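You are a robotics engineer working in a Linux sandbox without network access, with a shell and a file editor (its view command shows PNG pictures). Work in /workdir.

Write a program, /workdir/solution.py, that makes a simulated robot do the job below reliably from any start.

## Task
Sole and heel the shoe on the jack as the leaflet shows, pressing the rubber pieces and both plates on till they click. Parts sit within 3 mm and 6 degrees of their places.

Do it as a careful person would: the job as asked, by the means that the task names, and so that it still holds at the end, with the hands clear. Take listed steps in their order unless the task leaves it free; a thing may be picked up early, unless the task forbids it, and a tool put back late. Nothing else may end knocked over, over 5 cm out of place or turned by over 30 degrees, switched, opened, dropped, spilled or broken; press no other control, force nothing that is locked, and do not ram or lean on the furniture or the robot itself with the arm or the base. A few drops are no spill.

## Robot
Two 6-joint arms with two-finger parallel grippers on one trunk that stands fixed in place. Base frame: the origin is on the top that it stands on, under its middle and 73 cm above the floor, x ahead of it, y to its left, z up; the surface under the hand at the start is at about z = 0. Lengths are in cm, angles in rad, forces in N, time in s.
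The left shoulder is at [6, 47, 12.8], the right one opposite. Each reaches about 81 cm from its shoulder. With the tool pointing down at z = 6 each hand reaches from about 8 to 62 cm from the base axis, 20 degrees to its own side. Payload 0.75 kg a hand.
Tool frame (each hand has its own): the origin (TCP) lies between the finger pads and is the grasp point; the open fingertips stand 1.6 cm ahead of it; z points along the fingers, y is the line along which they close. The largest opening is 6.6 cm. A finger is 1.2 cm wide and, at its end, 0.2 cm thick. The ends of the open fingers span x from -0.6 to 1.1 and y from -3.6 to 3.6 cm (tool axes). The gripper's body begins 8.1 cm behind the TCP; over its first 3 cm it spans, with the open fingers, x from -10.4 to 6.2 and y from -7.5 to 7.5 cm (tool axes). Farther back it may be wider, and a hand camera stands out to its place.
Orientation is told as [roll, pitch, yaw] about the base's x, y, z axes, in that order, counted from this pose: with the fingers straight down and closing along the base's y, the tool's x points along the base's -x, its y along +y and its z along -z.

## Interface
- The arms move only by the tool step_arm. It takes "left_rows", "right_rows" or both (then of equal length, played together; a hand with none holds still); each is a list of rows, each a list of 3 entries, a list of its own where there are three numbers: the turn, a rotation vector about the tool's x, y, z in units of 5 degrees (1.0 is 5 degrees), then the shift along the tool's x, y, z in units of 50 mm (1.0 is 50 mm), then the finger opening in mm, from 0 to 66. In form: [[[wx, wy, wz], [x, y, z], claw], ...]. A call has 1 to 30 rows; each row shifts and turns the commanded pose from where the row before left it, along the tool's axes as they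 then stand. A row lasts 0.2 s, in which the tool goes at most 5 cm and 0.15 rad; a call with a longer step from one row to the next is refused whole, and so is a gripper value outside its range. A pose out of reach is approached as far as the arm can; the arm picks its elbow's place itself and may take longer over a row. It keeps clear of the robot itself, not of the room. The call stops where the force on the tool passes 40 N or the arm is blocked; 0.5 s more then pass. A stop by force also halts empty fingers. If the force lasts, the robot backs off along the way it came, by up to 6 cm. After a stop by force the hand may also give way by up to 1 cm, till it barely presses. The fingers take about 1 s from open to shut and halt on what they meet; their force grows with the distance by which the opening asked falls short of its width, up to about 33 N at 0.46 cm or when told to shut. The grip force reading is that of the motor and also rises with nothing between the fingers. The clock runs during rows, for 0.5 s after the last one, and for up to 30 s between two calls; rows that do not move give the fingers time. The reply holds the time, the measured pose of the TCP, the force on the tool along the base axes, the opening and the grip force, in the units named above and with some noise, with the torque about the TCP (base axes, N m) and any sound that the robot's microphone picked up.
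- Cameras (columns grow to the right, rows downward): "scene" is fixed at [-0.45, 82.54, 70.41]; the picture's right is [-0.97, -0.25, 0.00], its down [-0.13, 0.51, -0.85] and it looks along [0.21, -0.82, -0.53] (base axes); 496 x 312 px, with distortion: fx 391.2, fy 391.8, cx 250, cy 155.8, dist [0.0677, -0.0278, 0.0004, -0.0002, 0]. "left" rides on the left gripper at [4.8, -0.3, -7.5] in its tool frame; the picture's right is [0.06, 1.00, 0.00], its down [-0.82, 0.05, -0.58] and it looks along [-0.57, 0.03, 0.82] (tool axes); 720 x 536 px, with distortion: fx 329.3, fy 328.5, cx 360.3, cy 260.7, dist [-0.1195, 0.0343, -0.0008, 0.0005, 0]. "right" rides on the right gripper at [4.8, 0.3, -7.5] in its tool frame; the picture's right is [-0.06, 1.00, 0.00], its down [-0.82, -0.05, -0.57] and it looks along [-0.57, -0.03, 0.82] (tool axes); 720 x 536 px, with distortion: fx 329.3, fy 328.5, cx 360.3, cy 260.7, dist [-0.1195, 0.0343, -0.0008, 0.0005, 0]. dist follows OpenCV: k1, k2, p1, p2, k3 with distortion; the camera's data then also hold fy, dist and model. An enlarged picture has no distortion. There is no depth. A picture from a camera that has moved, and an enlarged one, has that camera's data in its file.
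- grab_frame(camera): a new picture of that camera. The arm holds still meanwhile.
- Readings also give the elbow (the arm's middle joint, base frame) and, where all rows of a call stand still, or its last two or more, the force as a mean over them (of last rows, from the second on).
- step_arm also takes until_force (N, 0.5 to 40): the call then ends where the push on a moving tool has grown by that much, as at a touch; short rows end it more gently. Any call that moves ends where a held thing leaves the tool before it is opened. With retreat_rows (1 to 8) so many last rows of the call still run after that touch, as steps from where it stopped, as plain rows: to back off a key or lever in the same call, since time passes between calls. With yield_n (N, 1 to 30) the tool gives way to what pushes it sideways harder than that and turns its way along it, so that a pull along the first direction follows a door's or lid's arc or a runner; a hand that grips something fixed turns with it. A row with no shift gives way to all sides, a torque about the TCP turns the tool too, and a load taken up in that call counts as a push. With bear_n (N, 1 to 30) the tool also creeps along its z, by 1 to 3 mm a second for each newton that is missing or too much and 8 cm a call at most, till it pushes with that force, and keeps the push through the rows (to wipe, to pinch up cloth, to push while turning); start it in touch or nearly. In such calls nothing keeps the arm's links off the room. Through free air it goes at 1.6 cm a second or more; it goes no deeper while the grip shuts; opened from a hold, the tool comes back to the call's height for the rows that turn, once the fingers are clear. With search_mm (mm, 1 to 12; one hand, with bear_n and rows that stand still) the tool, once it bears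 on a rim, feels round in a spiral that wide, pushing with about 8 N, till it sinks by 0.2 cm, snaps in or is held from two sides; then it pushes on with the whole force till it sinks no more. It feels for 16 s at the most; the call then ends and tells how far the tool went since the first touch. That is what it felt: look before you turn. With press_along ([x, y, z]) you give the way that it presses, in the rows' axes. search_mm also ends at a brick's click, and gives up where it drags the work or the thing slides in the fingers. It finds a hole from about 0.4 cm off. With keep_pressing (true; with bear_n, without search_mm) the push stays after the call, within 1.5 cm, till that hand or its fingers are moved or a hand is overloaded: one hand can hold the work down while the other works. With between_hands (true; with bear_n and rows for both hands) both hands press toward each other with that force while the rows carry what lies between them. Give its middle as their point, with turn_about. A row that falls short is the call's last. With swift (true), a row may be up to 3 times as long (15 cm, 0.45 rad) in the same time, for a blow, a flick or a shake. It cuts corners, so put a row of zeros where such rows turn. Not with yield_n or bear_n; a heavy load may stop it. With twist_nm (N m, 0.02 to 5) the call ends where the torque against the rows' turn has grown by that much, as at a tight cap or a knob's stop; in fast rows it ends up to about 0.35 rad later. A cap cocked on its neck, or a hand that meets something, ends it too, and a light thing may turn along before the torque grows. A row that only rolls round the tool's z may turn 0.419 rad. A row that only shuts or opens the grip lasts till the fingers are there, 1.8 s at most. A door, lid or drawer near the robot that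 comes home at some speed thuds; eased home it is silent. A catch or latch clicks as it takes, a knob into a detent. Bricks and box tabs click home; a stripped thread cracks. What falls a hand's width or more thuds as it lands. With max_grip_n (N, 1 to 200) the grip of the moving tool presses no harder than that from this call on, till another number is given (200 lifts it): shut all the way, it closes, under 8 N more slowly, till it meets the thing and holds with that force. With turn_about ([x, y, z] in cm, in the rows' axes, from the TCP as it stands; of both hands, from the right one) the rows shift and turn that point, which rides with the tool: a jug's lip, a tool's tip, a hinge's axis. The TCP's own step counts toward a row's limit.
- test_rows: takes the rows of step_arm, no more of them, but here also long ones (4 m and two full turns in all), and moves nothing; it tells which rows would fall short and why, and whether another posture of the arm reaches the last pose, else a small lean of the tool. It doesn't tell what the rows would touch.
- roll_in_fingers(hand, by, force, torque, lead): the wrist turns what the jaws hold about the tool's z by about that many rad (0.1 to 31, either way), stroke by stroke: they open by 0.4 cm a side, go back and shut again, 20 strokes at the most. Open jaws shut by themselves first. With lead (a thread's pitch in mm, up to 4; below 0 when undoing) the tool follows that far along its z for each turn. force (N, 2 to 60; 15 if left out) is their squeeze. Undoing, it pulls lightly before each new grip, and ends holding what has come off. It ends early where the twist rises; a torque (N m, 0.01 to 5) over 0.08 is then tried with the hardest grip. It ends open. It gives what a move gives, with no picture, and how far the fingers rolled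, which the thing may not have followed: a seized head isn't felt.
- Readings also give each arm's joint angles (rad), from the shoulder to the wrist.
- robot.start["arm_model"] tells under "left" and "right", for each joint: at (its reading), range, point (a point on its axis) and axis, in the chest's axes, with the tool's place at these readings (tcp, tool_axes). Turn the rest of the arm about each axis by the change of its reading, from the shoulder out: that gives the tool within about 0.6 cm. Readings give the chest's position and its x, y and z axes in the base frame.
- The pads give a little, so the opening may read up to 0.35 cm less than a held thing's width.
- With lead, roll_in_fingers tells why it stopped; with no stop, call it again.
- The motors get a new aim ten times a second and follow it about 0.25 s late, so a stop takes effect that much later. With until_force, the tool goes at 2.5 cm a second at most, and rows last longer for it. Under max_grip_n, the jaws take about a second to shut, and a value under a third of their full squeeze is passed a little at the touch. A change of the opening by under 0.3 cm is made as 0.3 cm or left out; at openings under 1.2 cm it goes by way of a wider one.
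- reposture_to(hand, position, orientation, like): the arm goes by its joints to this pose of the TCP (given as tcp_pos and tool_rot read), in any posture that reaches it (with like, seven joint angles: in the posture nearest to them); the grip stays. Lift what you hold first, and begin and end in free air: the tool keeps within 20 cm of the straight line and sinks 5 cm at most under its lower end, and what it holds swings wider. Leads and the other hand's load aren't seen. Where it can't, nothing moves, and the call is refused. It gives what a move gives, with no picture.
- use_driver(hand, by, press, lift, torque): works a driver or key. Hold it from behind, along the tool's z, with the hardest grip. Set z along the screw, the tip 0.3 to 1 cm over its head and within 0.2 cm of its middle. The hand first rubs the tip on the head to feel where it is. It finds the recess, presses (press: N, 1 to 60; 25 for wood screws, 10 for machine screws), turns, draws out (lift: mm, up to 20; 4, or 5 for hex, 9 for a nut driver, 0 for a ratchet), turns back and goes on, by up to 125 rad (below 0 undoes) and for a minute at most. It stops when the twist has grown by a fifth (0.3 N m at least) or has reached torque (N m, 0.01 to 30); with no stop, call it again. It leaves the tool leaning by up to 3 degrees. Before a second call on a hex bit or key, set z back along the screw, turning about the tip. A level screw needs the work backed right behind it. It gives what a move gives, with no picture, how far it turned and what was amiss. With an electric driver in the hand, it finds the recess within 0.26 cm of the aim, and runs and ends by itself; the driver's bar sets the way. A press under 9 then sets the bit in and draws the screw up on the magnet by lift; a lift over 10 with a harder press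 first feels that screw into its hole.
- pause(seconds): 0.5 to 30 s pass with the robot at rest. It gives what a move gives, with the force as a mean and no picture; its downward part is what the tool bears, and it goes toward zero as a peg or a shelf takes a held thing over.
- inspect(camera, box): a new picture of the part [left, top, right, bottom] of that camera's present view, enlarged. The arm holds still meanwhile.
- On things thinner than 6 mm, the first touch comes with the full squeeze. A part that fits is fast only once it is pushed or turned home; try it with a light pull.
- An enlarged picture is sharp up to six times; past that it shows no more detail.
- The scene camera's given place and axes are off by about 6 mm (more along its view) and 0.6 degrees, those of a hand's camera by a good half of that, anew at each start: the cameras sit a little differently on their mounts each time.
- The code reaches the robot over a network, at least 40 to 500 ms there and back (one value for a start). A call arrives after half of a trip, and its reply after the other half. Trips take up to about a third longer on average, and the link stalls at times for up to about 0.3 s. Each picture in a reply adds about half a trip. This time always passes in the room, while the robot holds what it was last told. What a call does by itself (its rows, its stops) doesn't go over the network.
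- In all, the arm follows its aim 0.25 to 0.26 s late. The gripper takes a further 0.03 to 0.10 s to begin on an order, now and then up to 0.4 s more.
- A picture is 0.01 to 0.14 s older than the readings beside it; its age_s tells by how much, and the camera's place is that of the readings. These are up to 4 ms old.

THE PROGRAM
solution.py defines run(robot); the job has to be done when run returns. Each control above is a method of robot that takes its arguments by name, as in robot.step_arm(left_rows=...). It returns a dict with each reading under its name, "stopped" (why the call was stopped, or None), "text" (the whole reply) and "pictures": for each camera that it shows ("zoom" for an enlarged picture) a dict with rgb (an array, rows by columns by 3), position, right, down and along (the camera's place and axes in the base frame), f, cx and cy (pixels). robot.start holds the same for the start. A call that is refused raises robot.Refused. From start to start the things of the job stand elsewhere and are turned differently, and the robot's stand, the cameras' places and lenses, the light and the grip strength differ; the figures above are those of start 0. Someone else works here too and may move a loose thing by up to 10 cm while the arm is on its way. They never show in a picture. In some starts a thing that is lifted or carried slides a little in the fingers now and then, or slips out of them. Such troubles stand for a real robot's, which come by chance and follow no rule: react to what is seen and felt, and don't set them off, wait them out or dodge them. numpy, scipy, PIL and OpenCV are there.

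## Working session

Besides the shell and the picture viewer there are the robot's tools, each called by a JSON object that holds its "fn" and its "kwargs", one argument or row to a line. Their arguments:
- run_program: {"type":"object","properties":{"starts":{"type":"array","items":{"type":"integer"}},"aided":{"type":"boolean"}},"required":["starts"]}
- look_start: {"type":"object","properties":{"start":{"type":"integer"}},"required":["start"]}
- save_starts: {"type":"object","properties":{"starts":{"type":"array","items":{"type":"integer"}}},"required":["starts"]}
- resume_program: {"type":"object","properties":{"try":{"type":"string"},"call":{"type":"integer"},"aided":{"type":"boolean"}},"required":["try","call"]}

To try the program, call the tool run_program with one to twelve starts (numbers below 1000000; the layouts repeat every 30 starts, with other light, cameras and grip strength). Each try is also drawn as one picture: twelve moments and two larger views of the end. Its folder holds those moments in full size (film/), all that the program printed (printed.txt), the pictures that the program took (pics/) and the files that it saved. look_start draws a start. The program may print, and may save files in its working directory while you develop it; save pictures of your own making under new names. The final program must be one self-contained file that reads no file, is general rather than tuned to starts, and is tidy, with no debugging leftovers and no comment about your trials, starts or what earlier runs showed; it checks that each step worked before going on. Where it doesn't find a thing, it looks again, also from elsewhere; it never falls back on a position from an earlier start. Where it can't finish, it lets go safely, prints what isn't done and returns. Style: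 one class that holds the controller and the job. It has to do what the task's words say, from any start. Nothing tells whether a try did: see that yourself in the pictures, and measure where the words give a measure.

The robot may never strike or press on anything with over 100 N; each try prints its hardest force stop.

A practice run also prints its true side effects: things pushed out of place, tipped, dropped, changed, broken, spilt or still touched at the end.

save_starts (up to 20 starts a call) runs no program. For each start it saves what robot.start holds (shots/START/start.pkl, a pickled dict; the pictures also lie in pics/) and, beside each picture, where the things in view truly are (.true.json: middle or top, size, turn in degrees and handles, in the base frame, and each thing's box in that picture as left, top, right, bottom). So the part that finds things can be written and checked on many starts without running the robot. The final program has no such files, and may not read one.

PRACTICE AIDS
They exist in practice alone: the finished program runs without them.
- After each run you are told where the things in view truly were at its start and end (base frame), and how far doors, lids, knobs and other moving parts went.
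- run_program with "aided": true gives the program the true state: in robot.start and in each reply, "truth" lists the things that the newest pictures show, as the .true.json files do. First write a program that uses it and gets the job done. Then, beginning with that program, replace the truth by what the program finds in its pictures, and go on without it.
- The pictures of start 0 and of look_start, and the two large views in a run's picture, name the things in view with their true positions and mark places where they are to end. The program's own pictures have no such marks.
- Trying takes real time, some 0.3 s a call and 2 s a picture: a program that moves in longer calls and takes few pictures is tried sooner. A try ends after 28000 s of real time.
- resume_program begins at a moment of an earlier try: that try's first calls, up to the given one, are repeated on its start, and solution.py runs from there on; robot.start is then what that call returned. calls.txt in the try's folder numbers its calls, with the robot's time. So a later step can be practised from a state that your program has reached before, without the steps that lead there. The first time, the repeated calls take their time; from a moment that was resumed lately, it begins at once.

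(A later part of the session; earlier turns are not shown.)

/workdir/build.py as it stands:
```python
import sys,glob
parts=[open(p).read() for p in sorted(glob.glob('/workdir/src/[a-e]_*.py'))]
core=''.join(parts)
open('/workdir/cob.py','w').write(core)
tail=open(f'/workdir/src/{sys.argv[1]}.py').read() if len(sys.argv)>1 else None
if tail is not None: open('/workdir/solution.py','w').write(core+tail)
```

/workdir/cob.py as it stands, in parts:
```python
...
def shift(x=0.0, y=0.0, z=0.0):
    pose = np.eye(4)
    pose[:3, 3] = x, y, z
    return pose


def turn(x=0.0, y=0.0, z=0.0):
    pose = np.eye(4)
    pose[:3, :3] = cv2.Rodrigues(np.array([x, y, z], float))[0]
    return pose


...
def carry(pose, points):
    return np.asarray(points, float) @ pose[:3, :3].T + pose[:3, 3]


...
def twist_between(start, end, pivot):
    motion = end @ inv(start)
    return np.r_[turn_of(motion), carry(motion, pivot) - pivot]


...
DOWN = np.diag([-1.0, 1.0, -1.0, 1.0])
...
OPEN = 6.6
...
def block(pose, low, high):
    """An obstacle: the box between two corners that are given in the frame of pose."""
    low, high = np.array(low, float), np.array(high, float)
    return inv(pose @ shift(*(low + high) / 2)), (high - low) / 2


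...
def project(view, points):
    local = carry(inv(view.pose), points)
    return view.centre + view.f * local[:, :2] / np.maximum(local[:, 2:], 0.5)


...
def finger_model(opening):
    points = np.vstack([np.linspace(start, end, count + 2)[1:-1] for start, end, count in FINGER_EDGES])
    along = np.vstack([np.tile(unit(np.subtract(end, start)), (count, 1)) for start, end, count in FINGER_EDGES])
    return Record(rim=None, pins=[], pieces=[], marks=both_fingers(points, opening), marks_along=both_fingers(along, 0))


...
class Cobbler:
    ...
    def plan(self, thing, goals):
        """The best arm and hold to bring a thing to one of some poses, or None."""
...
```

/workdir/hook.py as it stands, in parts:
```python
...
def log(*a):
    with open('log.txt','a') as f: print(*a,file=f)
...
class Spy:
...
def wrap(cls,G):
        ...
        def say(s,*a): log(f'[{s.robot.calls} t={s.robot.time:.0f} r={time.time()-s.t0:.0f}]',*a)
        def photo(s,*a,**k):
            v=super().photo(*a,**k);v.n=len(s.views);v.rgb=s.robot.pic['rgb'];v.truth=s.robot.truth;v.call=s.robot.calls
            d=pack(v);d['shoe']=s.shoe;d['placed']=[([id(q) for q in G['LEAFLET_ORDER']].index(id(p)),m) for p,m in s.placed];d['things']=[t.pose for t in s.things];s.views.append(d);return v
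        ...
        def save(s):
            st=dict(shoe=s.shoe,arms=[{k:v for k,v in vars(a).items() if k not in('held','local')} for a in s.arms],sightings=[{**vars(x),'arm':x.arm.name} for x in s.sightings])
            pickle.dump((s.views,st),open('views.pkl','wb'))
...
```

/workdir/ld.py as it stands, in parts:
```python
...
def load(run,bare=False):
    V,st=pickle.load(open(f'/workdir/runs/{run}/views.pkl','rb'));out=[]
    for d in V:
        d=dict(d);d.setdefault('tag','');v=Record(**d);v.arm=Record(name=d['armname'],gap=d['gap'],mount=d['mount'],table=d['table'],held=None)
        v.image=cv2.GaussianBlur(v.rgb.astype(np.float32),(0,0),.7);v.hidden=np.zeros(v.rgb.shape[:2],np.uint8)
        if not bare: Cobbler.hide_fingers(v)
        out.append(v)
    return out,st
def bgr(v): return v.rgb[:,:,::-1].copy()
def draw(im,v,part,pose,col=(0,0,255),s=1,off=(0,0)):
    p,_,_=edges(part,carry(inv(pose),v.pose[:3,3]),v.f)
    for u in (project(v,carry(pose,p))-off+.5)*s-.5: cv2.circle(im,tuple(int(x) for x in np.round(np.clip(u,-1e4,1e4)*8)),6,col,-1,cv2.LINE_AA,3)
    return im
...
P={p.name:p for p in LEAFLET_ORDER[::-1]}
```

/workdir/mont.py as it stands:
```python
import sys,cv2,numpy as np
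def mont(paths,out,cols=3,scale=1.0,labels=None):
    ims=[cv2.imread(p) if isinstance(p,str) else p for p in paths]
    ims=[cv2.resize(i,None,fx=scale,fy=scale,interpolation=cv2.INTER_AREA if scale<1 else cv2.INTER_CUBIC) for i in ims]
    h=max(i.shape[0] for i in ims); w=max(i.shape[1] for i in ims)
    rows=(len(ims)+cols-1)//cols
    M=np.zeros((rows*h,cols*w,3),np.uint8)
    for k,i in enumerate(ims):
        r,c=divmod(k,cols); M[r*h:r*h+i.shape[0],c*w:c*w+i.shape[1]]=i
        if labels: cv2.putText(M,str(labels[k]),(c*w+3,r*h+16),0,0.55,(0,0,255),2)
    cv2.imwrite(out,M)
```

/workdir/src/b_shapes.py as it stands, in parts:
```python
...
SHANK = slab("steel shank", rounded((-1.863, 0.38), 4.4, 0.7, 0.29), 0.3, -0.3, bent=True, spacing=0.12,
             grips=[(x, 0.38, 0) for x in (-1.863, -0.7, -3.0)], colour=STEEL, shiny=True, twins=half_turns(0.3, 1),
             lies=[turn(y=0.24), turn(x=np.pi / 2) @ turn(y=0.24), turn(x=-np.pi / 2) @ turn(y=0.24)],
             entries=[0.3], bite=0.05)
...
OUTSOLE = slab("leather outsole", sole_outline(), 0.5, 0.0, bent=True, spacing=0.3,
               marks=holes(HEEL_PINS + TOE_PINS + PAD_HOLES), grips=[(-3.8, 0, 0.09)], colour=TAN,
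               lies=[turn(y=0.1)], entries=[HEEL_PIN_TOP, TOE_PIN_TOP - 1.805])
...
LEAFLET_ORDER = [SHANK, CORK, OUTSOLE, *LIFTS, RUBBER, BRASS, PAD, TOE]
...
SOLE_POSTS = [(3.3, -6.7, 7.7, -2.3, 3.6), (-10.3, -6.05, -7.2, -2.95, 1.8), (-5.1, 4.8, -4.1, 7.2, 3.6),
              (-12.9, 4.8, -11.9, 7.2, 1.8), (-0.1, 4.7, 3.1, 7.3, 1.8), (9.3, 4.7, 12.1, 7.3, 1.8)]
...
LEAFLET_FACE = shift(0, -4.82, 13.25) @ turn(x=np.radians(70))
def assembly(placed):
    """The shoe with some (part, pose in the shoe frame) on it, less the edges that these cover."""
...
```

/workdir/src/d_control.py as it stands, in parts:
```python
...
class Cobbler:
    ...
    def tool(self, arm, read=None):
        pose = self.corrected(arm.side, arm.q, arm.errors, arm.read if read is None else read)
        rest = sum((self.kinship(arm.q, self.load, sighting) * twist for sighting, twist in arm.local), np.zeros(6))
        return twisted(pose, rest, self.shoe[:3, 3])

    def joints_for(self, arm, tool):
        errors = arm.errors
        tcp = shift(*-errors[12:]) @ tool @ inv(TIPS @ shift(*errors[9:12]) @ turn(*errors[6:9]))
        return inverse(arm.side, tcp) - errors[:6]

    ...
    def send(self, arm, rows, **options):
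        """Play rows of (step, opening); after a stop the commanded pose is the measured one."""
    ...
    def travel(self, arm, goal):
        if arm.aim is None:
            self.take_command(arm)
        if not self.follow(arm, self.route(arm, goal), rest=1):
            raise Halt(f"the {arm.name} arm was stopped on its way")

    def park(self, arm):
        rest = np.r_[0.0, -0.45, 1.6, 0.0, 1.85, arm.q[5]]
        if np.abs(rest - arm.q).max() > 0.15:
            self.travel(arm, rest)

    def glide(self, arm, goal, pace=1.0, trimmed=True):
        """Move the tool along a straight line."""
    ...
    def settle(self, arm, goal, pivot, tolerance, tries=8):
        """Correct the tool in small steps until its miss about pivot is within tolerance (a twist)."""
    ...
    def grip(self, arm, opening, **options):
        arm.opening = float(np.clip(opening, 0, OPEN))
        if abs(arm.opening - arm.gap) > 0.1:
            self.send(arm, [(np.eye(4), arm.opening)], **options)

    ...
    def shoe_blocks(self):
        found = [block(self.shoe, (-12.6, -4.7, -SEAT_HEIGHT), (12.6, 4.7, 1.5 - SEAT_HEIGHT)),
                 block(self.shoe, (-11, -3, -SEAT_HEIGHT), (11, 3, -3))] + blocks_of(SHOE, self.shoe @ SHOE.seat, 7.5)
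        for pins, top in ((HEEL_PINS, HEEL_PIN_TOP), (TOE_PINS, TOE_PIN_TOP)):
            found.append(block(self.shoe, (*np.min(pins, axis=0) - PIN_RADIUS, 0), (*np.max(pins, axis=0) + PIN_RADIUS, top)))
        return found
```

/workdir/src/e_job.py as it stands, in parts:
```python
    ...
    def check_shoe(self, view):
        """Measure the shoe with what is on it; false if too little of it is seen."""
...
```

```bash
cd /workdir; cat lay.py | head -30; ls shots/0 shots/0/pics; cat > tplan.py <<'E'
"""offline planner check with true layouts"""
from ld import *
import json,time,sys
class R:
    def __init__(s,k): s.start=pickle.load(open(f'shots/{k}/start.pkl','rb'))
def truth(k):
    T={}
    for f in glob.glob(f'shots/{k}/pics/*.true.json'):
        d=json.load(open(f))
        for t in (d if isinstance(d,list) else d.get('things',d)): T[(t['name'],tuple(t['centre']))]=t
    return list(T.values())
def world(k):
    c=Cobbler(R(k));c.say=lambda *a:None;T=truth(k);c.furniture['boards']=[]
    for t in T:
        pose=shift(*t['centre'])@turn(z=np.radians(t['yaw']))
        if t['name']=='lasted shoe': c.shoe=shift(*t['centre'][:2],13.35)@turn(z=np.radians(t['yaw']));c.furniture['shoe']=c.shoe_blocks()
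        elif t['name']=='leaflet': c.furniture['leaflet']=[block(shift(z=-t['centre'][2])@pose@LEAFLET_FACE,(-21.5,-14.5,-10),(21.5,14.5,.5))]
        elif 'board' in t['name']:
            b=shift(z=-t['centre'][2])@pose;c.furniture['boards'].append(block(b,(-14,-9,0),(14,9,.8)))
            if 'sole' in t['name']: c.furniture['boards']+=[block(b,(a,b_,0),(c_,d,top)) for a,b_,c_,d,top in SOLE_POSTS]
        else:
            th=[x for x in c.things if x.part.name==t['name'] and x.pose is None]
            if th:
                p=th[0].part;th[0].pose=pose@(p.lies[0] if p in (None,) or p is SHANK or p is OUTSOLE else np.eye(4))@shift(z=.385 if p is OUTSOLE else -(p.thick-p.pegs)/2)
                if p is SHANK: th[0].pose=shift(z=max(0,.2-th[0].pose[2,3]))@th[0].pose
    return c
if __name__=='__main__':
  for k in map(int,sys.argv[1:]) if len(sys.argv)>1 else range(30):
    c=world(k);L=[];t0=time.time()
    for th in c.things:
        p=th.part
        if th.pose is None: L.append('?');continue
        pl=c.plan(th,[c.shoe@p.seat@tw for tw in p.twins])
        L.append(p.name.split()[-2][:3]+':'+('NONE' if pl is None else '%s%+.0f(%.1f)'%(pl.arm.name[0],np.degrees(np.arccos(min(1,-(pl.hold.up@pl.hold.tool[:3,2])))),pl.cost)))
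        th.pose=c.shoe@p.seat
    print(k,c.shoe[:2,3],' '.join(L),'%.0fs'%(time.time()-t0),flush=True)
E
python tplan.py
```

```text
import json,pickle,numpy as np
for s in range(30):
    T={}
    th=json.load(open(f'shots/{s}/pics/000_right.true.json'))['things']
    d=pickle.load(open(f'shots/{s}/start.pkl','rb'))
    print('== ',s,'L',d['left_tcp_pos'],'R',d['right_tcp_pos'],'scene',d['pictures']['scene']['position'], d['chest position'], d['left_elbow'])
    names=set()
    allt=[]
    for c in ['right','left','scene']:
        for t in json.load(open(f'shots/{s}/pics/000_{c}.true.json'))['things']:
            k=(t['name'],tuple(t['centre']))
            if k not in names:
                names.add(k); allt.append(t)
    for t in allt:
        if t['name'] in('steel shank','leather outsole','lasted shoe','heel parts board','sole parts board','leaflet'):
            print('   ',t['name'],t['centre'],t['size'],t['yaw'],t['tilt'])
    print('   n',len(allt))
shots/0:
pics
start.pkl

shots/0/pics:
000_left.json
000_left.png
000_left.true.json
000_right.json
000_right.png
000_right.true.json
000_scene.json
000_scene.png
000_scene.true.json
0 [27.5 -6. ] ste:l+0(0.4) cor:l+34(1.2) lea:NONE hee:r+7(0.1) hee:r+14(0.1) hee:r+14(0.1) hee:r+14(0.1) hee:r+7(1.1) hee:r+21(0.4) gri:l+34(0.8) toe:r+0(0.2) 1s
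1 [27.5  4. ] ste:l+0(0.4) cor:l+14(0.6) lea:l+7(0.0) hee:r+28(0.7) hee:r+34(0.6) hee:r+34(0.6) hee:r+28(0.7) hee:NONE hee:r+41(1.1) gri:l+14(0.1) toe:r+0(0.2) 1s
2 [27.5 -6. ] ste:l+7(0.7) cor:l+34(1.2) lea:l+7(0.1) hee:r+7(0.1) hee:r+14(0.1) hee:r+14(0.1) hee:r+14(0.1) hee:r+14(0.1) hee:r+21(0.4) gri:l+34(0.7) toe:r+0(0.2) 0s
3 [27.5  4. ] ste:l+0(0.4) cor:l+14(0.6) lea:l+7(0.0) hee:r+28(0.6) hee:r+34(0.6) hee:r+34(0.6) hee:r+28(0.7) hee:NONE hee:r+41(1.1) gri:l+14(0.1) toe:r+0(0.2) 1s
4 [22.5  9. ] ste:l+0(0.4) cor:l+0(0.5) lea:NONE hee:l+28(0.8) hee:r+34(1.0) hee:r+34(1.1) hee:NONE hee:NONE hee:NONE gri:l+0(0.0) toe:r+0(0.2) 1s
5 [27.5  4. ] ste:l+21(0.7) cor:l+14(0.6) lea:l+7(0.0) hee:r+28(0.6) hee:r+34(0.6) hee:r+34(0.6) hee:r+34(0.7) hee:NONE hee:r+41(1.1) gri:l+14(0.1) toe:r+0(0.2) 1s
6 [27.5  4. ] ste:l+0(0.4) cor:l+14(0.6) lea:l+14(0.7) hee:r+28(0.6) hee:r+34(0.6) hee:r+34(0.6) hee:r+34(0.6) hee:r+34(0.9) hee:r+41(1.1) gri:l+14(0.1) toe:r+0(0.2) 1s
7 [27.5  4. ] ste:l+0(0.4) cor:l+14(0.6) lea:l+7(0.0) hee:r+28(0.6) hee:r+34(0.6) hee:r+34(0.6) hee:r+28(0.7) hee:NONE hee:r+41(1.1) gri:l+14(0.1) toe:r+0(0.2) 1s
8 [27.5 -6. ] ste:l+0(0.4) cor:l+34(1.2) lea:l+7(0.0) hee:r+7(0.1) hee:r+14(0.1) hee:r+14(0.1) hee:r+14(0.1) hee:r+14(0.1) hee:r+21(0.4) gri:l+34(0.7) toe:r+0(0.2) 0s
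9 [27.5  4. ] ste:l+0(0.4) cor:l+14(0.6) lea:l+7(0.0) hee:r+28(0.6) hee:r+34(0.6) hee:r+34(0.6) hee:r+34(0.6) hee:NONE hee:r+41(1.1) gri:l+14(0.1) toe:r+0(0.2) 1s
10 [22.5  9. ] ste:l+0(0.4) cor:l+0(0.5) lea:l+7(0.0) hee:l+21(0.4) hee:r+34(0.8) hee:r+41(0.9) hee:r+41(0.9) hee:r+41(0.9) hee:r+48(1.4) gri:l+0(0.0) toe:r+0(0.2) 1s
11 [27.5 -6. ] ste:l+0(0.4) cor:l+34(1.2) lea:l+14(1.0) hee:r+7(0.1) hee:r+14(0.1) hee:r+14(0.1) hee:r+14(0.1) hee:r+14(0.1) hee:r+21(0.4) gri:l+34(0.7) toe:r+0(0.2) 1s
12 [27.5  4. ] ste:l+7(0.4) cor:l+14(0.6) lea:l+14(0.1) hee:r+28(0.6) hee:r+34(0.6) hee:r+34(0.6) hee:r+28(0.7) hee:NONE hee:r+41(1.1) gri:l+14(0.1) toe:r+0(0.2) 1s
13 [22.5  9. ] ste:l+0(0.4) cor:l+0(0.5) lea:l+7(0.0) hee:r+34(0.8) hee:l+28(0.5) hee:r+41(0.9) hee:NONE hee:NONE hee:r+48(1.4) gri:l+0(0.0) toe:r+0(0.2) 1s
14 [27.5 -6. ] ste:l+0(0.4) cor:l+34(1.2) lea:l+7(0.0) hee:r+7(0.1) hee:r+14(0.1) hee:r+14(0.1) hee:r+34(0.7) hee:r+14(0.1) hee:r+21(0.4) gri:l+34(0.7) toe:r+0(0.2) 1s
15 [22.5  9. ] ste:l+0(0.4) cor:l+0(0.5) lea:l+48(1.1) hee:l+34(0.6) hee:r+34(0.8) hee:r+41(0.9) hee:r+41(0.9) hee:r+41(0.9) hee:r+48(1.4) gri:l+0(0.0) toe:r+0(0.2) 1s
16 [22.5  9. ] ste:l+0(0.4) cor:l+0(0.5) lea:l+7(0.0) hee:l+28(0.4) hee:l+34(0.7) hee:r+41(0.9) hee:l+48(1.4) hee:NONE hee:NONE ? toe:r+0(0.0) 1s
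17 [22.5 -6. ] ste:l+7(0.4) cor:l+34(1.1) lea:l+14(0.8) hee:r+7(0.0) hee:r+7(0.0) hee:r+7(0.0) hee:r+7(0.0) hee:r+7(0.0) hee:r+14(0.3) gri:l+34(0.6) toe:r+7(0.2) 0s
18 [27.5 -1. ] ste:l+0(0.4) cor:l+28(0.9) lea:l+7(0.1) hee:r+21(0.2) hee:r+21(0.2) hee:r+21(0.3) hee:r+21(0.3) hee:r+21(0.3) hee:r+28(0.7) gri:l+28(0.4) toe:r+0(0.2) 0s
19 [27.5 -6. ] ste:l+0(0.4) cor:l+34(1.2) lea:l+7(0.0) hee:r+7(0.1) hee:r+14(0.1) hee:r+14(0.1) hee:r+14(0.1) hee:r+14(0.1) hee:r+21(0.4) gri:l+34(0.7) toe:r+0(0.2) 0s
20 [27.5  4. ] ste:l+0(0.4) cor:l+14(0.6) lea:l+7(0.0) hee:r+28(0.6) hee:r+34(0.6) hee:r+34(0.6) hee:r+34(0.6) hee:r+34(0.6) hee:r+41(1.1) gri:l+14(0.1) toe:r+0(0.2) 1s
21 [27.5 -6. ] ste:l+0(0.4) cor:l+34(1.2) lea:l+7(0.0) hee:r+7(0.1) hee:r+14(0.1) hee:r+14(0.1) hee:r+14(0.1) hee:r+14(0.1) hee:r+21(0.4) gri:l+34(0.7) toe:r+0(0.2) 0s
22 [27.5 -6. ] ste:l+0(0.4) cor:l+34(1.2) lea:l+7(0.7) hee:r+7(0.1) hee:r+14(0.1) hee:r+14(0.1) hee:r+14(0.1) hee:r+14(0.1) hee:r+21(0.4) gri:l+34(0.8) toe:r+0(0.2) 1s
23 [27.5 -6. ] ste:l+0(0.4) cor:l+34(1.2) lea:l+7(0.0) hee:r+7(0.1) hee:r+14(0.1) hee:r+14(0.1) hee:r+14(0.1) hee:r+14(0.1) hee:r+21(0.4) gri:l+34(0.7) toe:r+0(0.2) 1s
24 [27.5  4. ] ste:l+14(0.7) cor:l+14(0.6) lea:l+7(0.0) hee:r+28(0.6) hee:NONE hee:NONE hee:r+34(0.6) hee:r+34(0.6) hee:NONE gri:l+14(0.1) toe:r+0(0.2) 1s
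25 [22.5  9. ] ste:l+0(0.4) cor:l+0(0.5) lea:l+7(0.0) hee:l+14(0.3) hee:l+21(0.8) hee:r+34(1.0) hee:l+41(0.9) hee:NONE hee:NONE gri:l+0(0.0) toe:r+0(0.2) 1s
26 [22.5 -1. ] ste:l+0(0.4) cor:l+21(0.7) lea:l+0(0.3) hee:r+14(0.2) hee:r+14(0.2) hee:r+14(0.2) hee:r+21(0.2) hee:r+21(0.2) hee:r+28(0.5) gri:l+21(0.2) toe:r+0(0.2) 1s
27 [27.5  4. ] ste:l+0(0.4) cor:l+21(0.8) lea:l+7(0.0) hee:r+28(0.7) hee:r+34(0.6) hee:r+34(0.6) hee:r+28(1.4) hee:NONE hee:r+41(1.1) gri:l+14(0.1) toe:r+0(0.2) 1s
28 [27.5  4. ] ste:l+0(0.4) cor:l+14(0.6) lea:l+7(0.0) hee:r+28(0.6) hee:r+34(0.6) hee:r+34(0.6) hee:r+28(0.7) hee:r+41(0.8) hee:r+41(1.1) gri:l+14(0.1) toe:r+0(0.2) 1s
29 [27.5  4. ] ste:l+0(0.4) cor:l+7(0.9) lea:l+7(0.0) hee:r+28(0.7) hee:r+34(0.6) hee:r+34(0.6) hee:r+34(0.7) hee:NONE hee:r+41(1.1) gri:l+14(0.1) toe:r+0(0.2) 1s
```

{"fn": "run_program", "kwargs": {
  "starts": [0,1],
  "aided": true
}}

```text
start 0: the program ran to its end; ended at 184 s after 118 calls; force stops 0; side effects: none; picture: runs/016_start0/film.png
truly, at the start (base frame, cm): steel shank middle [40.0, 4.9, 0.3], turned -137.0 degrees; cork filler middle [28.2, 26.1, 2.0], turned -73.0 degrees; leather outsole middle [12.9, 15.5, 1.2], turned 155.0 degrees; brown heel lift middle [25.0, -25.0, 2.1], turned -101.0 degrees; tan heel lift middle [34.2, -26.8, 2.1], turned -101.0 degrees; brown heel lift middle [32.4, -35.8, 2.1], turned -101.0 degrees; tan heel lift middle [23.2, -34.0, 2.1], turned -101.0 degrees; rubber heel piece middle [21.4, -43.0, 2.1], turned -101.0 degrees; brass heel plate middle [31.1, -42.3, 1.8], turned -101.0 degrees; steel toe plate middle [30.1, -47.9, 2.0], turned -101.0 degrees; rubber grip pad middle [30.9, 17.3, 1.8], turned -73.0 degrees; lasted shoe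 middle [27.5, -6.0, 10.3], turned -90.0 degrees; heel parts board middle [27.7, -35.1, 0.9], turned -101.0 degrees; leaflet middle [57.0, -24.6, 13.3], turned -93.0 degrees; sole parts board middle [22.0, 25.8, 1.8], turned -73.0 degrees
truly, at the end (base frame, cm): steel shank middle [27.9, -4.3, 14.1], turned -90.0 degrees; cork filler middle [27.3, -11.8, 15.0], turned -90.0 degrees; leather outsole middle [12.9, 15.5, 1.2], turned 155.0 degrees; brown heel lift middle [25.0, -25.0, 2.1], turned -101.0 degrees; tan heel lift middle [34.2, -26.8, 2.1], turned -101.0 degrees; brown heel lift middle [32.4, -35.8, 2.1], turned -101.0 degrees; tan heel lift middle [23.2, -34.0, 2.1], turned -101.0 degrees; rubber heel piece middle [21.4, -43.0, 2.1], turned -101.0 degrees; brass heel plate middle [31.1, -42.3, 1.8], turned -101.0 degrees; steel toe plate middle [30.1, -47.9, 2.0], turned -101.0 degrees; rubber grip pad middle [30.9, 17.3, 1.8], turned -73.0 degrees; lasted shoe middle [27.5, -6.0, 10.3], turned -90.0 degrees; heel parts board middle [27.7, -35.1, 0.9], turned -101.0 degrees; leaflet middle [57.0, -24.6, 13.3], turned -93.0 degrees; sole parts board middle [22.0, 25.8, 1.8], turned -73.0 degrees
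failed

start 1: the program ran to its end; ended at 132 s after 62 calls; force stops 0; side effects: none; picture: runs/016_start1/film.png
truly, at the start (base frame, cm): steel shank middle [40.0, 41.2, 0.9], turned 179.0 degrees; cork filler middle [37.0, 32.5, 2.0], turned -90.0 degrees; leather outsole middle [17.1, 27.8, 0.8], turned -76.0 degrees; brown heel lift middle [24.0, -17.1, 2.1], turned -107.0 degrees; tan heel lift middle [32.9, -19.8, 2.1], turned -107.0 degrees; brown heel lift middle [30.2, -28.6, 2.1], turned -107.0 degrees; tan heel lift middle [21.3, -25.9, 2.1], turned -107.0 degrees; rubber heel piece middle [18.6, -34.7, 2.1], turned -107.0 degrees; brass heel plate middle [28.3, -34.9, 1.8], turned -107.0 degrees; steel toe plate middle [26.7, -40.4, 2.0], turned -107.0 degrees; rubber grip pad middle [37.0, 23.3, 1.8], turned -90.0 degrees; lasted shoe middle [27.5, 4.0, 10.3], turned -90.0 degrees; heel parts board middle [25.7, -27.4, 0.9], turned -107.0 degrees; leaflet middle [54.0, -11.6, 13.3], turned -79.0 degrees; sole parts board middle [31.0, 34.0, 1.8], turned -90.0 degrees
truly, at the end (base frame, cm): steel shank middle [38.2, 11.1, 0.7], turned -103.0 degrees; cork filler middle [37.0, 32.5, 2.0], turned -90.0 degrees; leather outsole middle [17.1, 27.8, 0.8], turned -76.0 degrees; brown heel lift middle [24.0, -17.1, 2.1], turned -107.0 degrees; tan heel lift middle [32.9, -19.8, 2.1], turned -107.0 degrees; brown heel lift middle [30.2, -28.6, 2.1], turned -107.0 degrees; tan heel lift middle [21.3, -25.9, 2.1], turned -107.0 degrees; rubber heel piece middle [18.6, -34.7, 2.1], turned -107.0 degrees; brass heel plate middle [28.3, -34.9, 1.8], turned -107.0 degrees; steel toe plate middle [26.7, -40.4, 2.0], turned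 -107.0 degrees; rubber grip pad middle [37.0, 23.3, 1.8], turned -90.0 degrees; lasted shoe middle [27.5, 4.0, 10.3], turned -90.0 degrees; sole parts board middle [31.0, 34.0, 1.8], turned -90.0 degrees; leaflet middle [54.0, -11.6, 13.3], turned -79.0 degrees; heel parts board middle [25.7, -27.4, 0.9], turned -107.0 degrees
failed
```

```bash
cd /workdir; cat runs/016_start0/log.txt | cut -c1-220; echo; grep -n -A100 CHECKPOINT runs/016_start1/log.txt | cut -c1-220
```

```text
[26 t=60 r=74] leaflet 0.6787071927260098 0.6830284552845528 [ 57.624 -24.08   -0.605] [  0.881   0.391 -92.149]
[40 t=84 r=113] assign leather outsole 0.88 [12.774 15.797  1.433] 8
[40 t=84 r=113] assign rubber grip pad 0.97 [30.705 17.845  1.589] 3
[40 t=84 r=113] assign tan heel lift 0.89 [ 34.447 -26.584   1.439] 4
[40 t=84 r=113] assign tan heel lift 0.89 [ 23.064 -33.674   1.889] 3
[40 t=84 r=113] assign brass heel plate 0.88 [ 31.076 -41.931   1.929] 5
[40 t=84 r=113] assign cork filler 0.83 [28.052 26.428  1.756] 3
[40 t=84 r=113] assign brown heel lift 0.83 [ 25.027 -24.616   1.96 ] 3
[40 t=84 r=113] assign brown heel lift 0.82 [ 32.285 -35.506   2.022] 1
[40 t=84 r=113] assign steel shank 0.82 [39.881  5.319  0.086] 15
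[40 t=84 r=113] assign rubber heel piece 0.81 [ 21.328 -42.664   1.97 ] 1
[40 t=84 r=113] assign steel toe plate 0.52 [ 29.966 -47.592   2.087] 5
[40 t=84 r=114] board 0.6161274434813621 [21.608 25.919 -0.102]
[40 t=84 r=114] board 0.53537555516176 [ 28.895 -35.034  -1.438]
[40 t=84 r=114] posts [np.float64(0.5909220163074527), np.float64(0.1041221756741312)]
[40 t=84 r=115] posts [np.float64(0.16474761384308514), np.float64(0.20850110880075728)]
[40 t=84 r=115] CHECKPOINT 40 steel shank
[40 t=84 r=115] plan steel shank left cost 0.39 tilt 0 [-0.016 -0.     0.047] w 1.4
[43 t=104 r=128] examine 16 steel shank merit 0.83 seen 1.00 [40.045  5.352  0.148] slant 16.3
[43 t=104 r=128]    now [40.045  5.352  0.148] slant 16.3 [0.049 0.085 0.015 0.083 0.052 0.326]
[45 t=106 r=131] examine 17 steel shank merit 0.86 seen 1.00 [40.097  5.372  0.256] slant 16.1
[45 t=106 r=131]    now [40.08   5.383  0.211] slant 16.3 [0.034 0.03  0.009 0.027 0.059 0.164]
[47 t=108 r=133] examine 18 steel shank merit 0.73 seen 1.00 [40.038  5.34   0.156] slant 16.8
[47 t=108 r=133]    now [40.043  5.343  0.174] slant 16.4 [0.029 0.025 0.008 0.038 0.039 0.136]
[52 t=114 r=138] at part 0.7865474311903616 2.0965751621926074 [ 0.002  0.003 -0.     0.049 -0.005 -0.105] [-1.4  3.1 13. ]
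[53 t=115 r=139] gripped 1.27 1.4 [ 0.002  0.005  0.002 -0.075  0.041  0.041] [-0.5  2.5 10.4]
[56 t=119 r=145] hold 19 sup 0.90 seen 0.79 miss [-0.003 -0.001  0.002 -0.055  0.023 -0.041] taken [ 0.001 -0.006  0.002 -0.052  0.022 -0.025]
[56 t=119 r=145] shoe 19 sup 0.99 seen 0.25 [ 0.005 -0.003 -0.002 -0.122  0.025  0.026]
[63 t=126 r=154] hold 20 sup 0.89 seen 0.78 miss [-0.027  0.018 -0.004 -0.007 -0.01  -0.041] taken [-0.004  0.006 -0.002 -0.005 -0.008 -0.007]
[63 t=126 r=154] shoe 20 sup 0.92 seen 0.21 [ 0.007 -0.001  0.001 -0.024 -0.051  0.016]
[63 t=126 r=155] entry 0.3 [ 0.017  0.001  0.001 -0.018 -0.037 -0.096]
[72 t=135 r=166] down [ 0.011  0.003  0.003 -0.013  0.162 -0.483] [  7.3 -16.3   2.8]
[73 t=135 r=167] hold 21 sup 0.83 seen 0.78 miss [ 0.     0.018 -0.001 -0.    -0.012 -0.059] taken [-0.001  0.004 -0.    -0.001 -0.005 -0.007]
[73 t=135 r=167] shoe 21 sup 0.90 seen 0.21 [ 0.007 -0.     0.     0.015  0.001  0.032]
[73 t=135 r=167] down [ 0.015  0.002  0.003 -0.008  0.161 -0.481] [  7.3 -16.3   2.8]
[77 t=139 r=172] shoe 22 sup 0.96 seen 0.33 [-0.    -0.001 -0.     0.01  -0.001  0.013]
[77 t=139 r=172] seat 22 steel shank sup 0.90 merit 0.78 [ 0.011 -0.056  0.005  0.289 -0.052  0.441]
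[77 t=139 r=172] CHECKPOINT 77 cork filler
[77 t=139 r=172] plan cork filler left cost 1.20 tilt 34 [ 0.386 -0.     0.382] w 4.79
[79 t=144 r=177] examine 23 cork filler merit 0.82 seen 1.00 [27.897 26.408  1.749] slant 1.9
[79 t=144 r=177]    now [27.897 26.408  1.749] slant 1.9 [0.032 0.038 0.017 0.038 0.035 0.197]
[81 t=146 r=179] examine 24 cork filler merit 0.82 seen 1.00 [27.862 26.329  1.696] slant 1.6
[81 t=146 r=179]    now [27.87  26.356  1.796] slant 1.8 [0.022 0.02  0.011 0.012 0.03  0.112]
[83 t=148 r=182] examine 25 cork filler merit 0.81 seen 1.00 [27.885 26.394  1.777] slant 0.4
[83 t=148 r=182]    now [27.884 26.388  1.804] slant 1.6 [0.02  0.019 0.009 0.011 0.013 0.092]
[89 t=154 r=187] at part 0.343201033855974 0.24007151737201582 [-0.001 -0.002  0.004  0.    -0.008  0.012] [ 3.3 -1.1  4.5]
[90 t=155 r=189] gripped 4.68 4.79 [ 0.    -0.002 -0.015 -0.033 -0.013  0.04 ] [-2.2 -1.6  6. ]
[93 t=160 r=195] hold 26 sup 0.87 seen 0.81 miss [-0.009  0.025 -0.007 -0.001  0.002  0.002] taken [-0.003  0.01  -0.002  0.006  0.004  0.002]
[93 t=160 r=195] shoe 26 sup 0.88 seen 0.37 [ 0.003 -0.002  0.001  0.004 -0.008  0.048]
[104 t=171 r=209] hold 27 sup 0.88 seen 0.80 miss [ 0.004  0.004  0.001 -0.009  0.014  0.024] taken [ 0.001  0.002 -0.     0.001  0.008  0.007]
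[104 t=171 r=209] shoe 27 sup 0.81 seen 0.19 [ 0.006 -0.002  0.001  0.007 -0.032  0.025]
[104 t=171 r=209] entry 0.4 [-0.006  0.001  0.005 -0.049 -0.035  0.055]
[113 t=180 r=219] down [ 0.004  0.007 -0.003  0.046 -0.06  -0.459] [  8.5 -20.    3.2]
[114 t=180 r=220] hold 28 sup 0.89 seen 0.80 miss [ 0.005 -0.001  0.002 -0.005 -0.     0.012] taken [ 0.001 -0.     0.001 -0.    -0.001  0.003]
[114 t=180 r=220] shoe 28 sup 0.78 seen 0.19 [ 0.006 -0.     0.001  0.014  0.003  0.022]
[114 t=180 r=220] down [ 0.004  0.008 -0.003  0.056 -0.05  -0.452] [  8.5 -20.    3.2]
[118 t=184 r=225] shoe 29 sup 0.89 seen 0.31 [ 0.004  0.001  0.     0.055 -0.     0.004]
[118 t=184 r=225] seat 29 cork filler sup 0.70 merit 0.60 [ 0.041  0.136  0.015 -0.043 -0.031  0.712]
[118 t=184 r=225] CHECKPOINT 118 leather outsole
Traceback (most recent call last):
  File "solution.py", line 1475, in run
    if not t.done: c.fit_on(t)
                   ~~~~~~~~^^^
  File "/workdir/hook.py", line 50, in fit_on
    s.checkpoint(thing.part.name);return super().fit_on(thing)
                                         ~~~~~~~~~~~~~~^^^^^^^
  File "solution.py", line 1450, in fit_on
    raise Halt(f"there is no hold on the {part.name}")
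<run_path>.Halt: there is no hold on the leather outsole


17:[45 t=99 r=125] CHECKPOINT 45 steel shank
18-[45 t=99 r=125] plan steel shank left cost 0.54 tilt 14 [ 0.197 -0.     0.245] w 1.4
19-[48 t=114 r=136] examine 17 steel shank merit 0.89 seen 1.00 [39.284 42.145  0.878] slant 4.3
20-[48 t=114 r=136]    now [39.284 42.145  0.878] slant 4.3 [0.054 0.071 0.024 0.096 0.053 0.282]
21-[50 t=116 r=139] examine 18 steel shank merit 0.76 seen 1.00 [39.366 42.187  0.852] slant 4.7
22-[50 t=116 r=139]    now [39.338 42.174  0.963] slant 2.5 [0.031 0.031 0.012 0.045 0.031 0.117]
23-[52 t=118 r=142] examine 19 steel shank merit 0.77 seen 1.00 [39.22  42.201  0.794] slant 5.6
24-[52 t=118 r=142]    now [39.269 42.19   0.914] slant 3.3 [0.028 0.024 0.01  0.039 0.011 0.116]
25-[59 t=125 r=148] at part 0.4650974111455958 0.5807491276559062 [ 0.002  0.006 -0.002  0.023  0.038 -0.029] [ 3.2 -0.9  3.7]
26-[60 t=126 r=149] gripped 1.27 1.4 [ 0.    -0.002 -0.     0.006 -0.1    0.037] [-2.3  0.9  4.7]
27-   [62 t=132.3] step_arm ['heard: thud', 'stopped in row 14 (left hand): the held thing left the tool; the commanded pose is now the measured one']
28-Traceback (most recent call last):
29-  File "solution.py", line 1475, in run
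30-    if not t.done: c.fit_on(t)
31-                   ~~~~~~~~^^^
32-  File "/workdir/hook.py", line 50, in fit_on
33-    s.checkpoint(thing.part.name);return super().fit_on(thing)
34-                                         ~~~~~~~~~~~~~~^^^^^^^
35-  File "solution.py", line 1452, in fit_on
36-    self.place(plan.arm, thing, part.twins[plan.goal])
37-    ~~~~~~~~~~^^^^^^^^^^^^^^^^^^^^^^^^^^^^^^^^^^^^^^^^
38-  File "solution.py", line 1371, in place
39-    self.travel(arm, q)
40-    ~~~~~~~~~~~^^^^^^^^
41-  File "solution.py", line 892, in travel
42-    raise Halt(f"the {arm.name} arm was stopped on its way")
43-<run_path>.Halt: the left arm was stopped on its way
44-
```

```bash
cd /workdir; cat > sv.py <<'E'
"""sv.py run n n n ... : montage of views with the believed poses"""
from ld import *
from mont import mont
import sys
def show(v,dots=True):
    im=bgr(v)
    if dots:
        A=assembly([(LEAFLET_ORDER[k],m) for k,m in v.placed]);draw(im,v,A,v.shoe,(0,255,0))
        if v.held: draw(im,v,P[v.held[0]],v.tool@v.held[1],(0,0,255))
        for p,m in zip(LEAFLET_ORDER,v.things):
            if m is not None and m[2,3]<10 and carry(inv(v.pose),m[:3,3])[2]>2: draw(im,v,p,m,(255,0,0))
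        for u in project(v,carry(v.tool,finger_model(v.gap).marks)): cv2.circle(im,tuple(int(x) for x in u),1,(0,255,255),-1)
    return im
if __name__=='__main__':
    V,st=load(sys.argv[1]);N=sys.argv[2:]
    mont([show(V[int(n.rstrip('r'))],not n.endswith('r')) for n in N],'v/a.png',2 if len(N)<5 else 3,1 if len(N)<5 else .85,N)
E
python sv.py 016_start0 18 19 21 22r 28 29r
```

```text
(no output)
```

View /workdir/v/a.png

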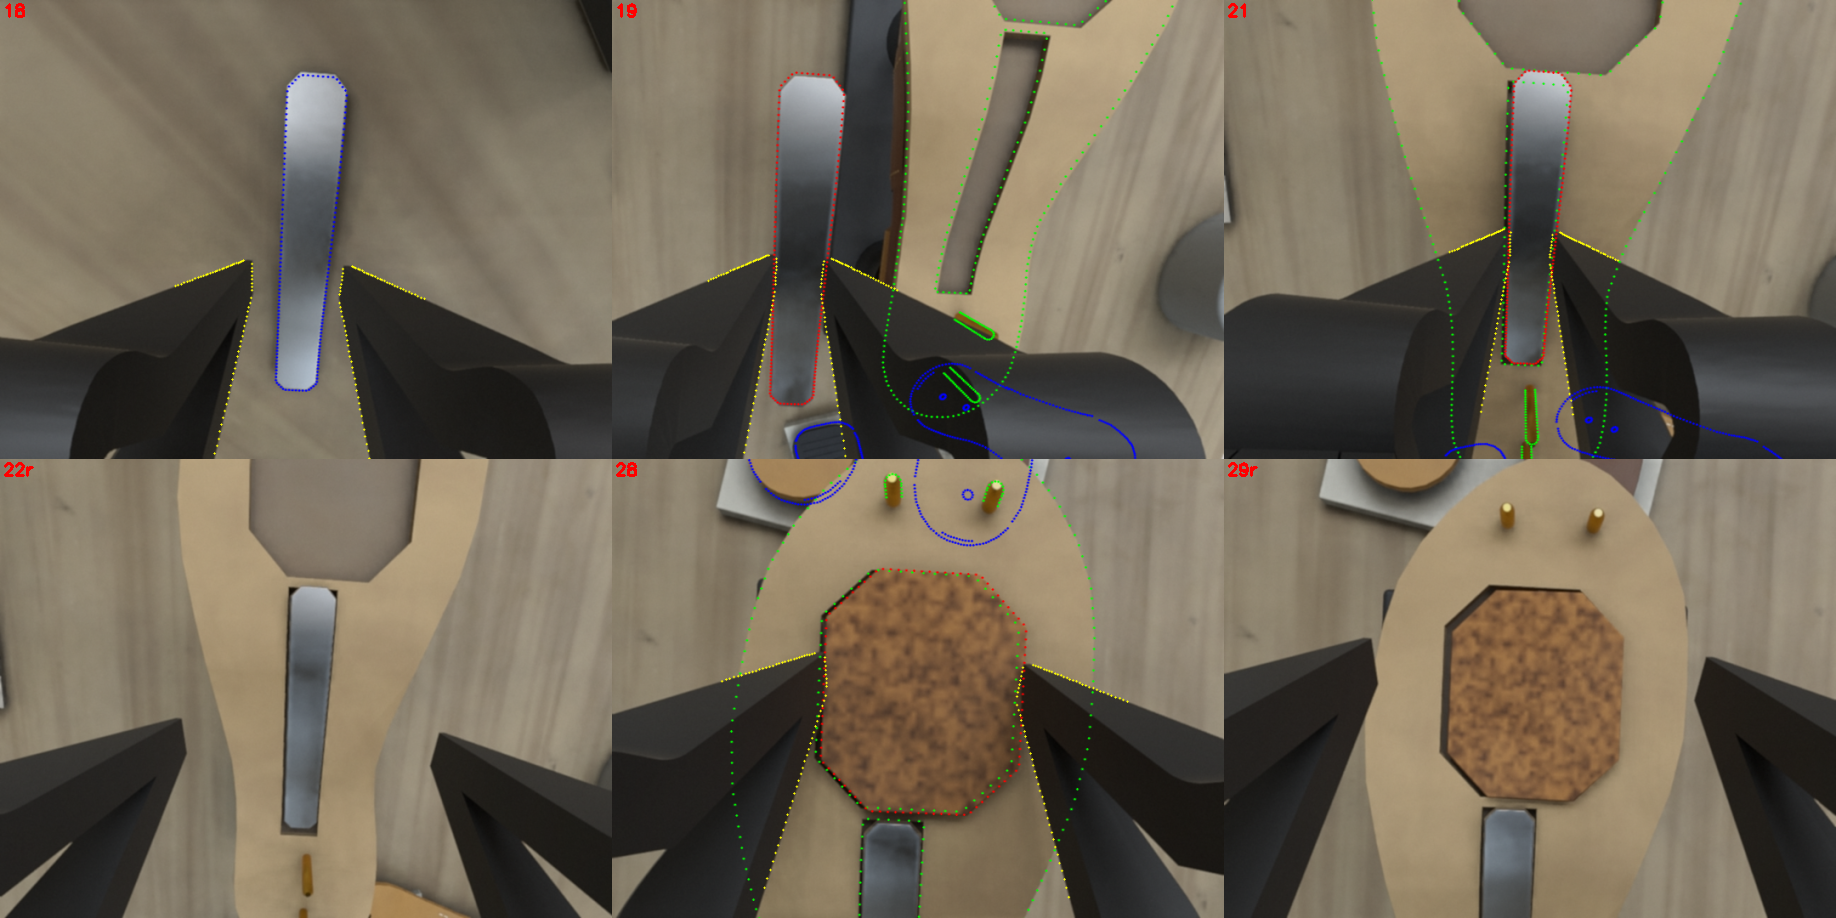

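```bash
cd /workdir
cat > src/x_touch.py <<'E'


import sys; sys.path.insert(0,'/workdir')
import hook,traceback
def run(robot):
    c=hook.wrap(Cobbler,globals())(robot)
    try:
        arm=c.left;c.park(c.right)
        for tilt,yaw,op in ((0,0,3.6),(0.5,0,3.6),(0.5,np.pi,3.6),(0,0,0)):
            spot=(-9,0 if op else 1.6,0)
            def at(h): return c.shoe@shift(*spot)@shift(z=h)@turn(y=-tilt)@turn(z=yaw)@DOWN
            c.grip(arm,OPEN);c.travel(arm,c.joints_for(arm,at(5)));c.check_shoe(c.photo(arm))
            c.grip(arm,op);c.glide(arm,at(1.0));c.check_shoe(c.photo(arm));c.settle(arm,at(.9),at(0)[:3,3],[.01]*3+[.05]*3)
            c.say('tilt',tilt,'yaw',yaw,'op',op,arm.gap)
            for k in range(11):
                c.send(arm,[(inv(c.tool(arm))@shift(z=-.1)@c.tool(arm),op)]+[(np.eye(4),op)]*2);arm.aim=None
                c.say(k,twist_between(at(0),c.tool(arm),at(0)[:3,3]),arm.force)
            c.check_shoe(c.photo(arm));c.say(twist_between(at(0),c.tool(arm),at(0)[:3,3]))
            c.glide(arm,at(5))
    except Exception: hook.log(traceback.format_exc());print('failed')
    finally: c.save()
E
echo "016_start0 40" > resume.txt; python build.py x_touch; python -c "
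import pickle
d=pickle.load(open('shots/0/start.pkl','rb'));print([j['range'] for j in d['arm_model']['right']['joints']] if 'joints' in d['arm_model']['right'] else d['arm_model']['right'])"
```

```text
{'at': [0.85347, -0.07278, 0.0, 1.35228, -0.0007, 1.87309, 0.85067], 'range': [[-3.05433, 3.05433], [-1.81514, 1.22173], [0.0, 0.0], [0.03491, 3.10669], [-3.05433, 3.05433], [-1.8326, 2.19911], [-3.05433, 3.05433]], 'point': [[6.0, -47.0, -4.8], [6.0, -47.0, 0.0], [6.0, -47.0, 0.0], [8.47, -44.17, 30.36], [21.06, -29.73, 36.1], [27.36, -22.51, 38.97], [27.29, -22.61, 28.5]], 'axis': [[0.0, 0.0, 1.0], [-0.7536, 0.6573, 0.0], [0.0, 0.0, 0.0], [-0.7536, 0.6573, 0.0], [0.6296, 0.7218, 0.2872], [-0.7535, 0.6575, -0.0007], [-0.0068, -0.0088, -0.9999]], 'slides': [False, False, False, False, False, False, False], 'tcp': [27.23, -22.69, 19.0], 'tool_axes': [[-1.0, -0.0018, 0.006], [-0.0018, 1.0, -0.0088], [-0.006, -0.0088, -0.9999]]}
```

{"fn": "resume_program", "kwargs": {
  "try": "016_start0",
  "call": 40
}}

```text
start 0: the program ran to its end; ended at 226 s after 110 calls; force stops 0; side effects: none; picture: runs/017_start0/film.png
truly, at the start (base frame, cm): steel shank middle [40.0, 4.9, 0.3], turned -137.0 degrees; cork filler middle [28.2, 26.1, 2.0], turned -73.0 degrees; leather outsole middle [12.9, 15.5, 1.2], turned 155.0 degrees; brown heel lift middle [25.0, -25.0, 2.1], turned -101.0 degrees; tan heel lift middle [34.2, -26.8, 2.1], turned -101.0 degrees; brown heel lift middle [32.4, -35.8, 2.1], turned -101.0 degrees; tan heel lift middle [23.2, -34.0, 2.1], turned -101.0 degrees; rubber heel piece middle [21.4, -43.0, 2.1], turned -101.0 degrees; brass heel plate middle [31.1, -42.3, 1.8], turned -101.0 degrees; steel toe plate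 middle [30.1, -47.9, 2.0], turned -101.0 degrees; rubber grip pad middle [30.9, 17.3, 1.8], turned -73.0 degrees; lasted shoe middle [27.5, -6.0, 10.3], turned -90.0 degrees; heel parts board middle [27.7, -35.1, 0.9], turned -101.0 degrees; leaflet middle [57.0, -24.6, 13.3], turned -93.0 degrees; sole parts board middle [22.0, 25.8, 1.8], turned -73.0 degrees
truly, at the end (base frame, cm): steel shank middle [40.0, 4.9, 0.3], turned -137.0 degrees; cork filler middle [28.2, 26.1, 2.0], turned -73.0 degrees; leather outsole middle [12.9, 15.5, 1.2], turned 155.0 degrees; tan heel lift middle [34.2, -26.8, 2.1], turned -101.0 degrees; brown heel lift middle [32.4, -35.8, 2.1], turned -101.0 degrees; tan heel lift middle [23.2, -34.0, 2.1], turned -101.0 degrees; rubber heel piece middle [21.4, -43.0, 2.1], turned -101.0 degrees; brass heel plate middle [31.1, -42.3, 1.8], turned -101.0 degrees; steel toe plate middle [30.1, -47.9, 2.0], turned -101.0 degrees; rubber grip pad middle [30.9, 17.3, 1.8], turned -73.0 degrees; lasted shoe middle [27.5, -6.0, 10.3], turned -90.0 degrees; sole parts board middle [22.0, 25.8, 1.8], turned -73.0 degrees; heel parts board middle [27.7, -35.1, 0.9], turned -101.0 degrees; leaflet middle [57.0, -24.6, 13.3], turned -93.0 degrees
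```

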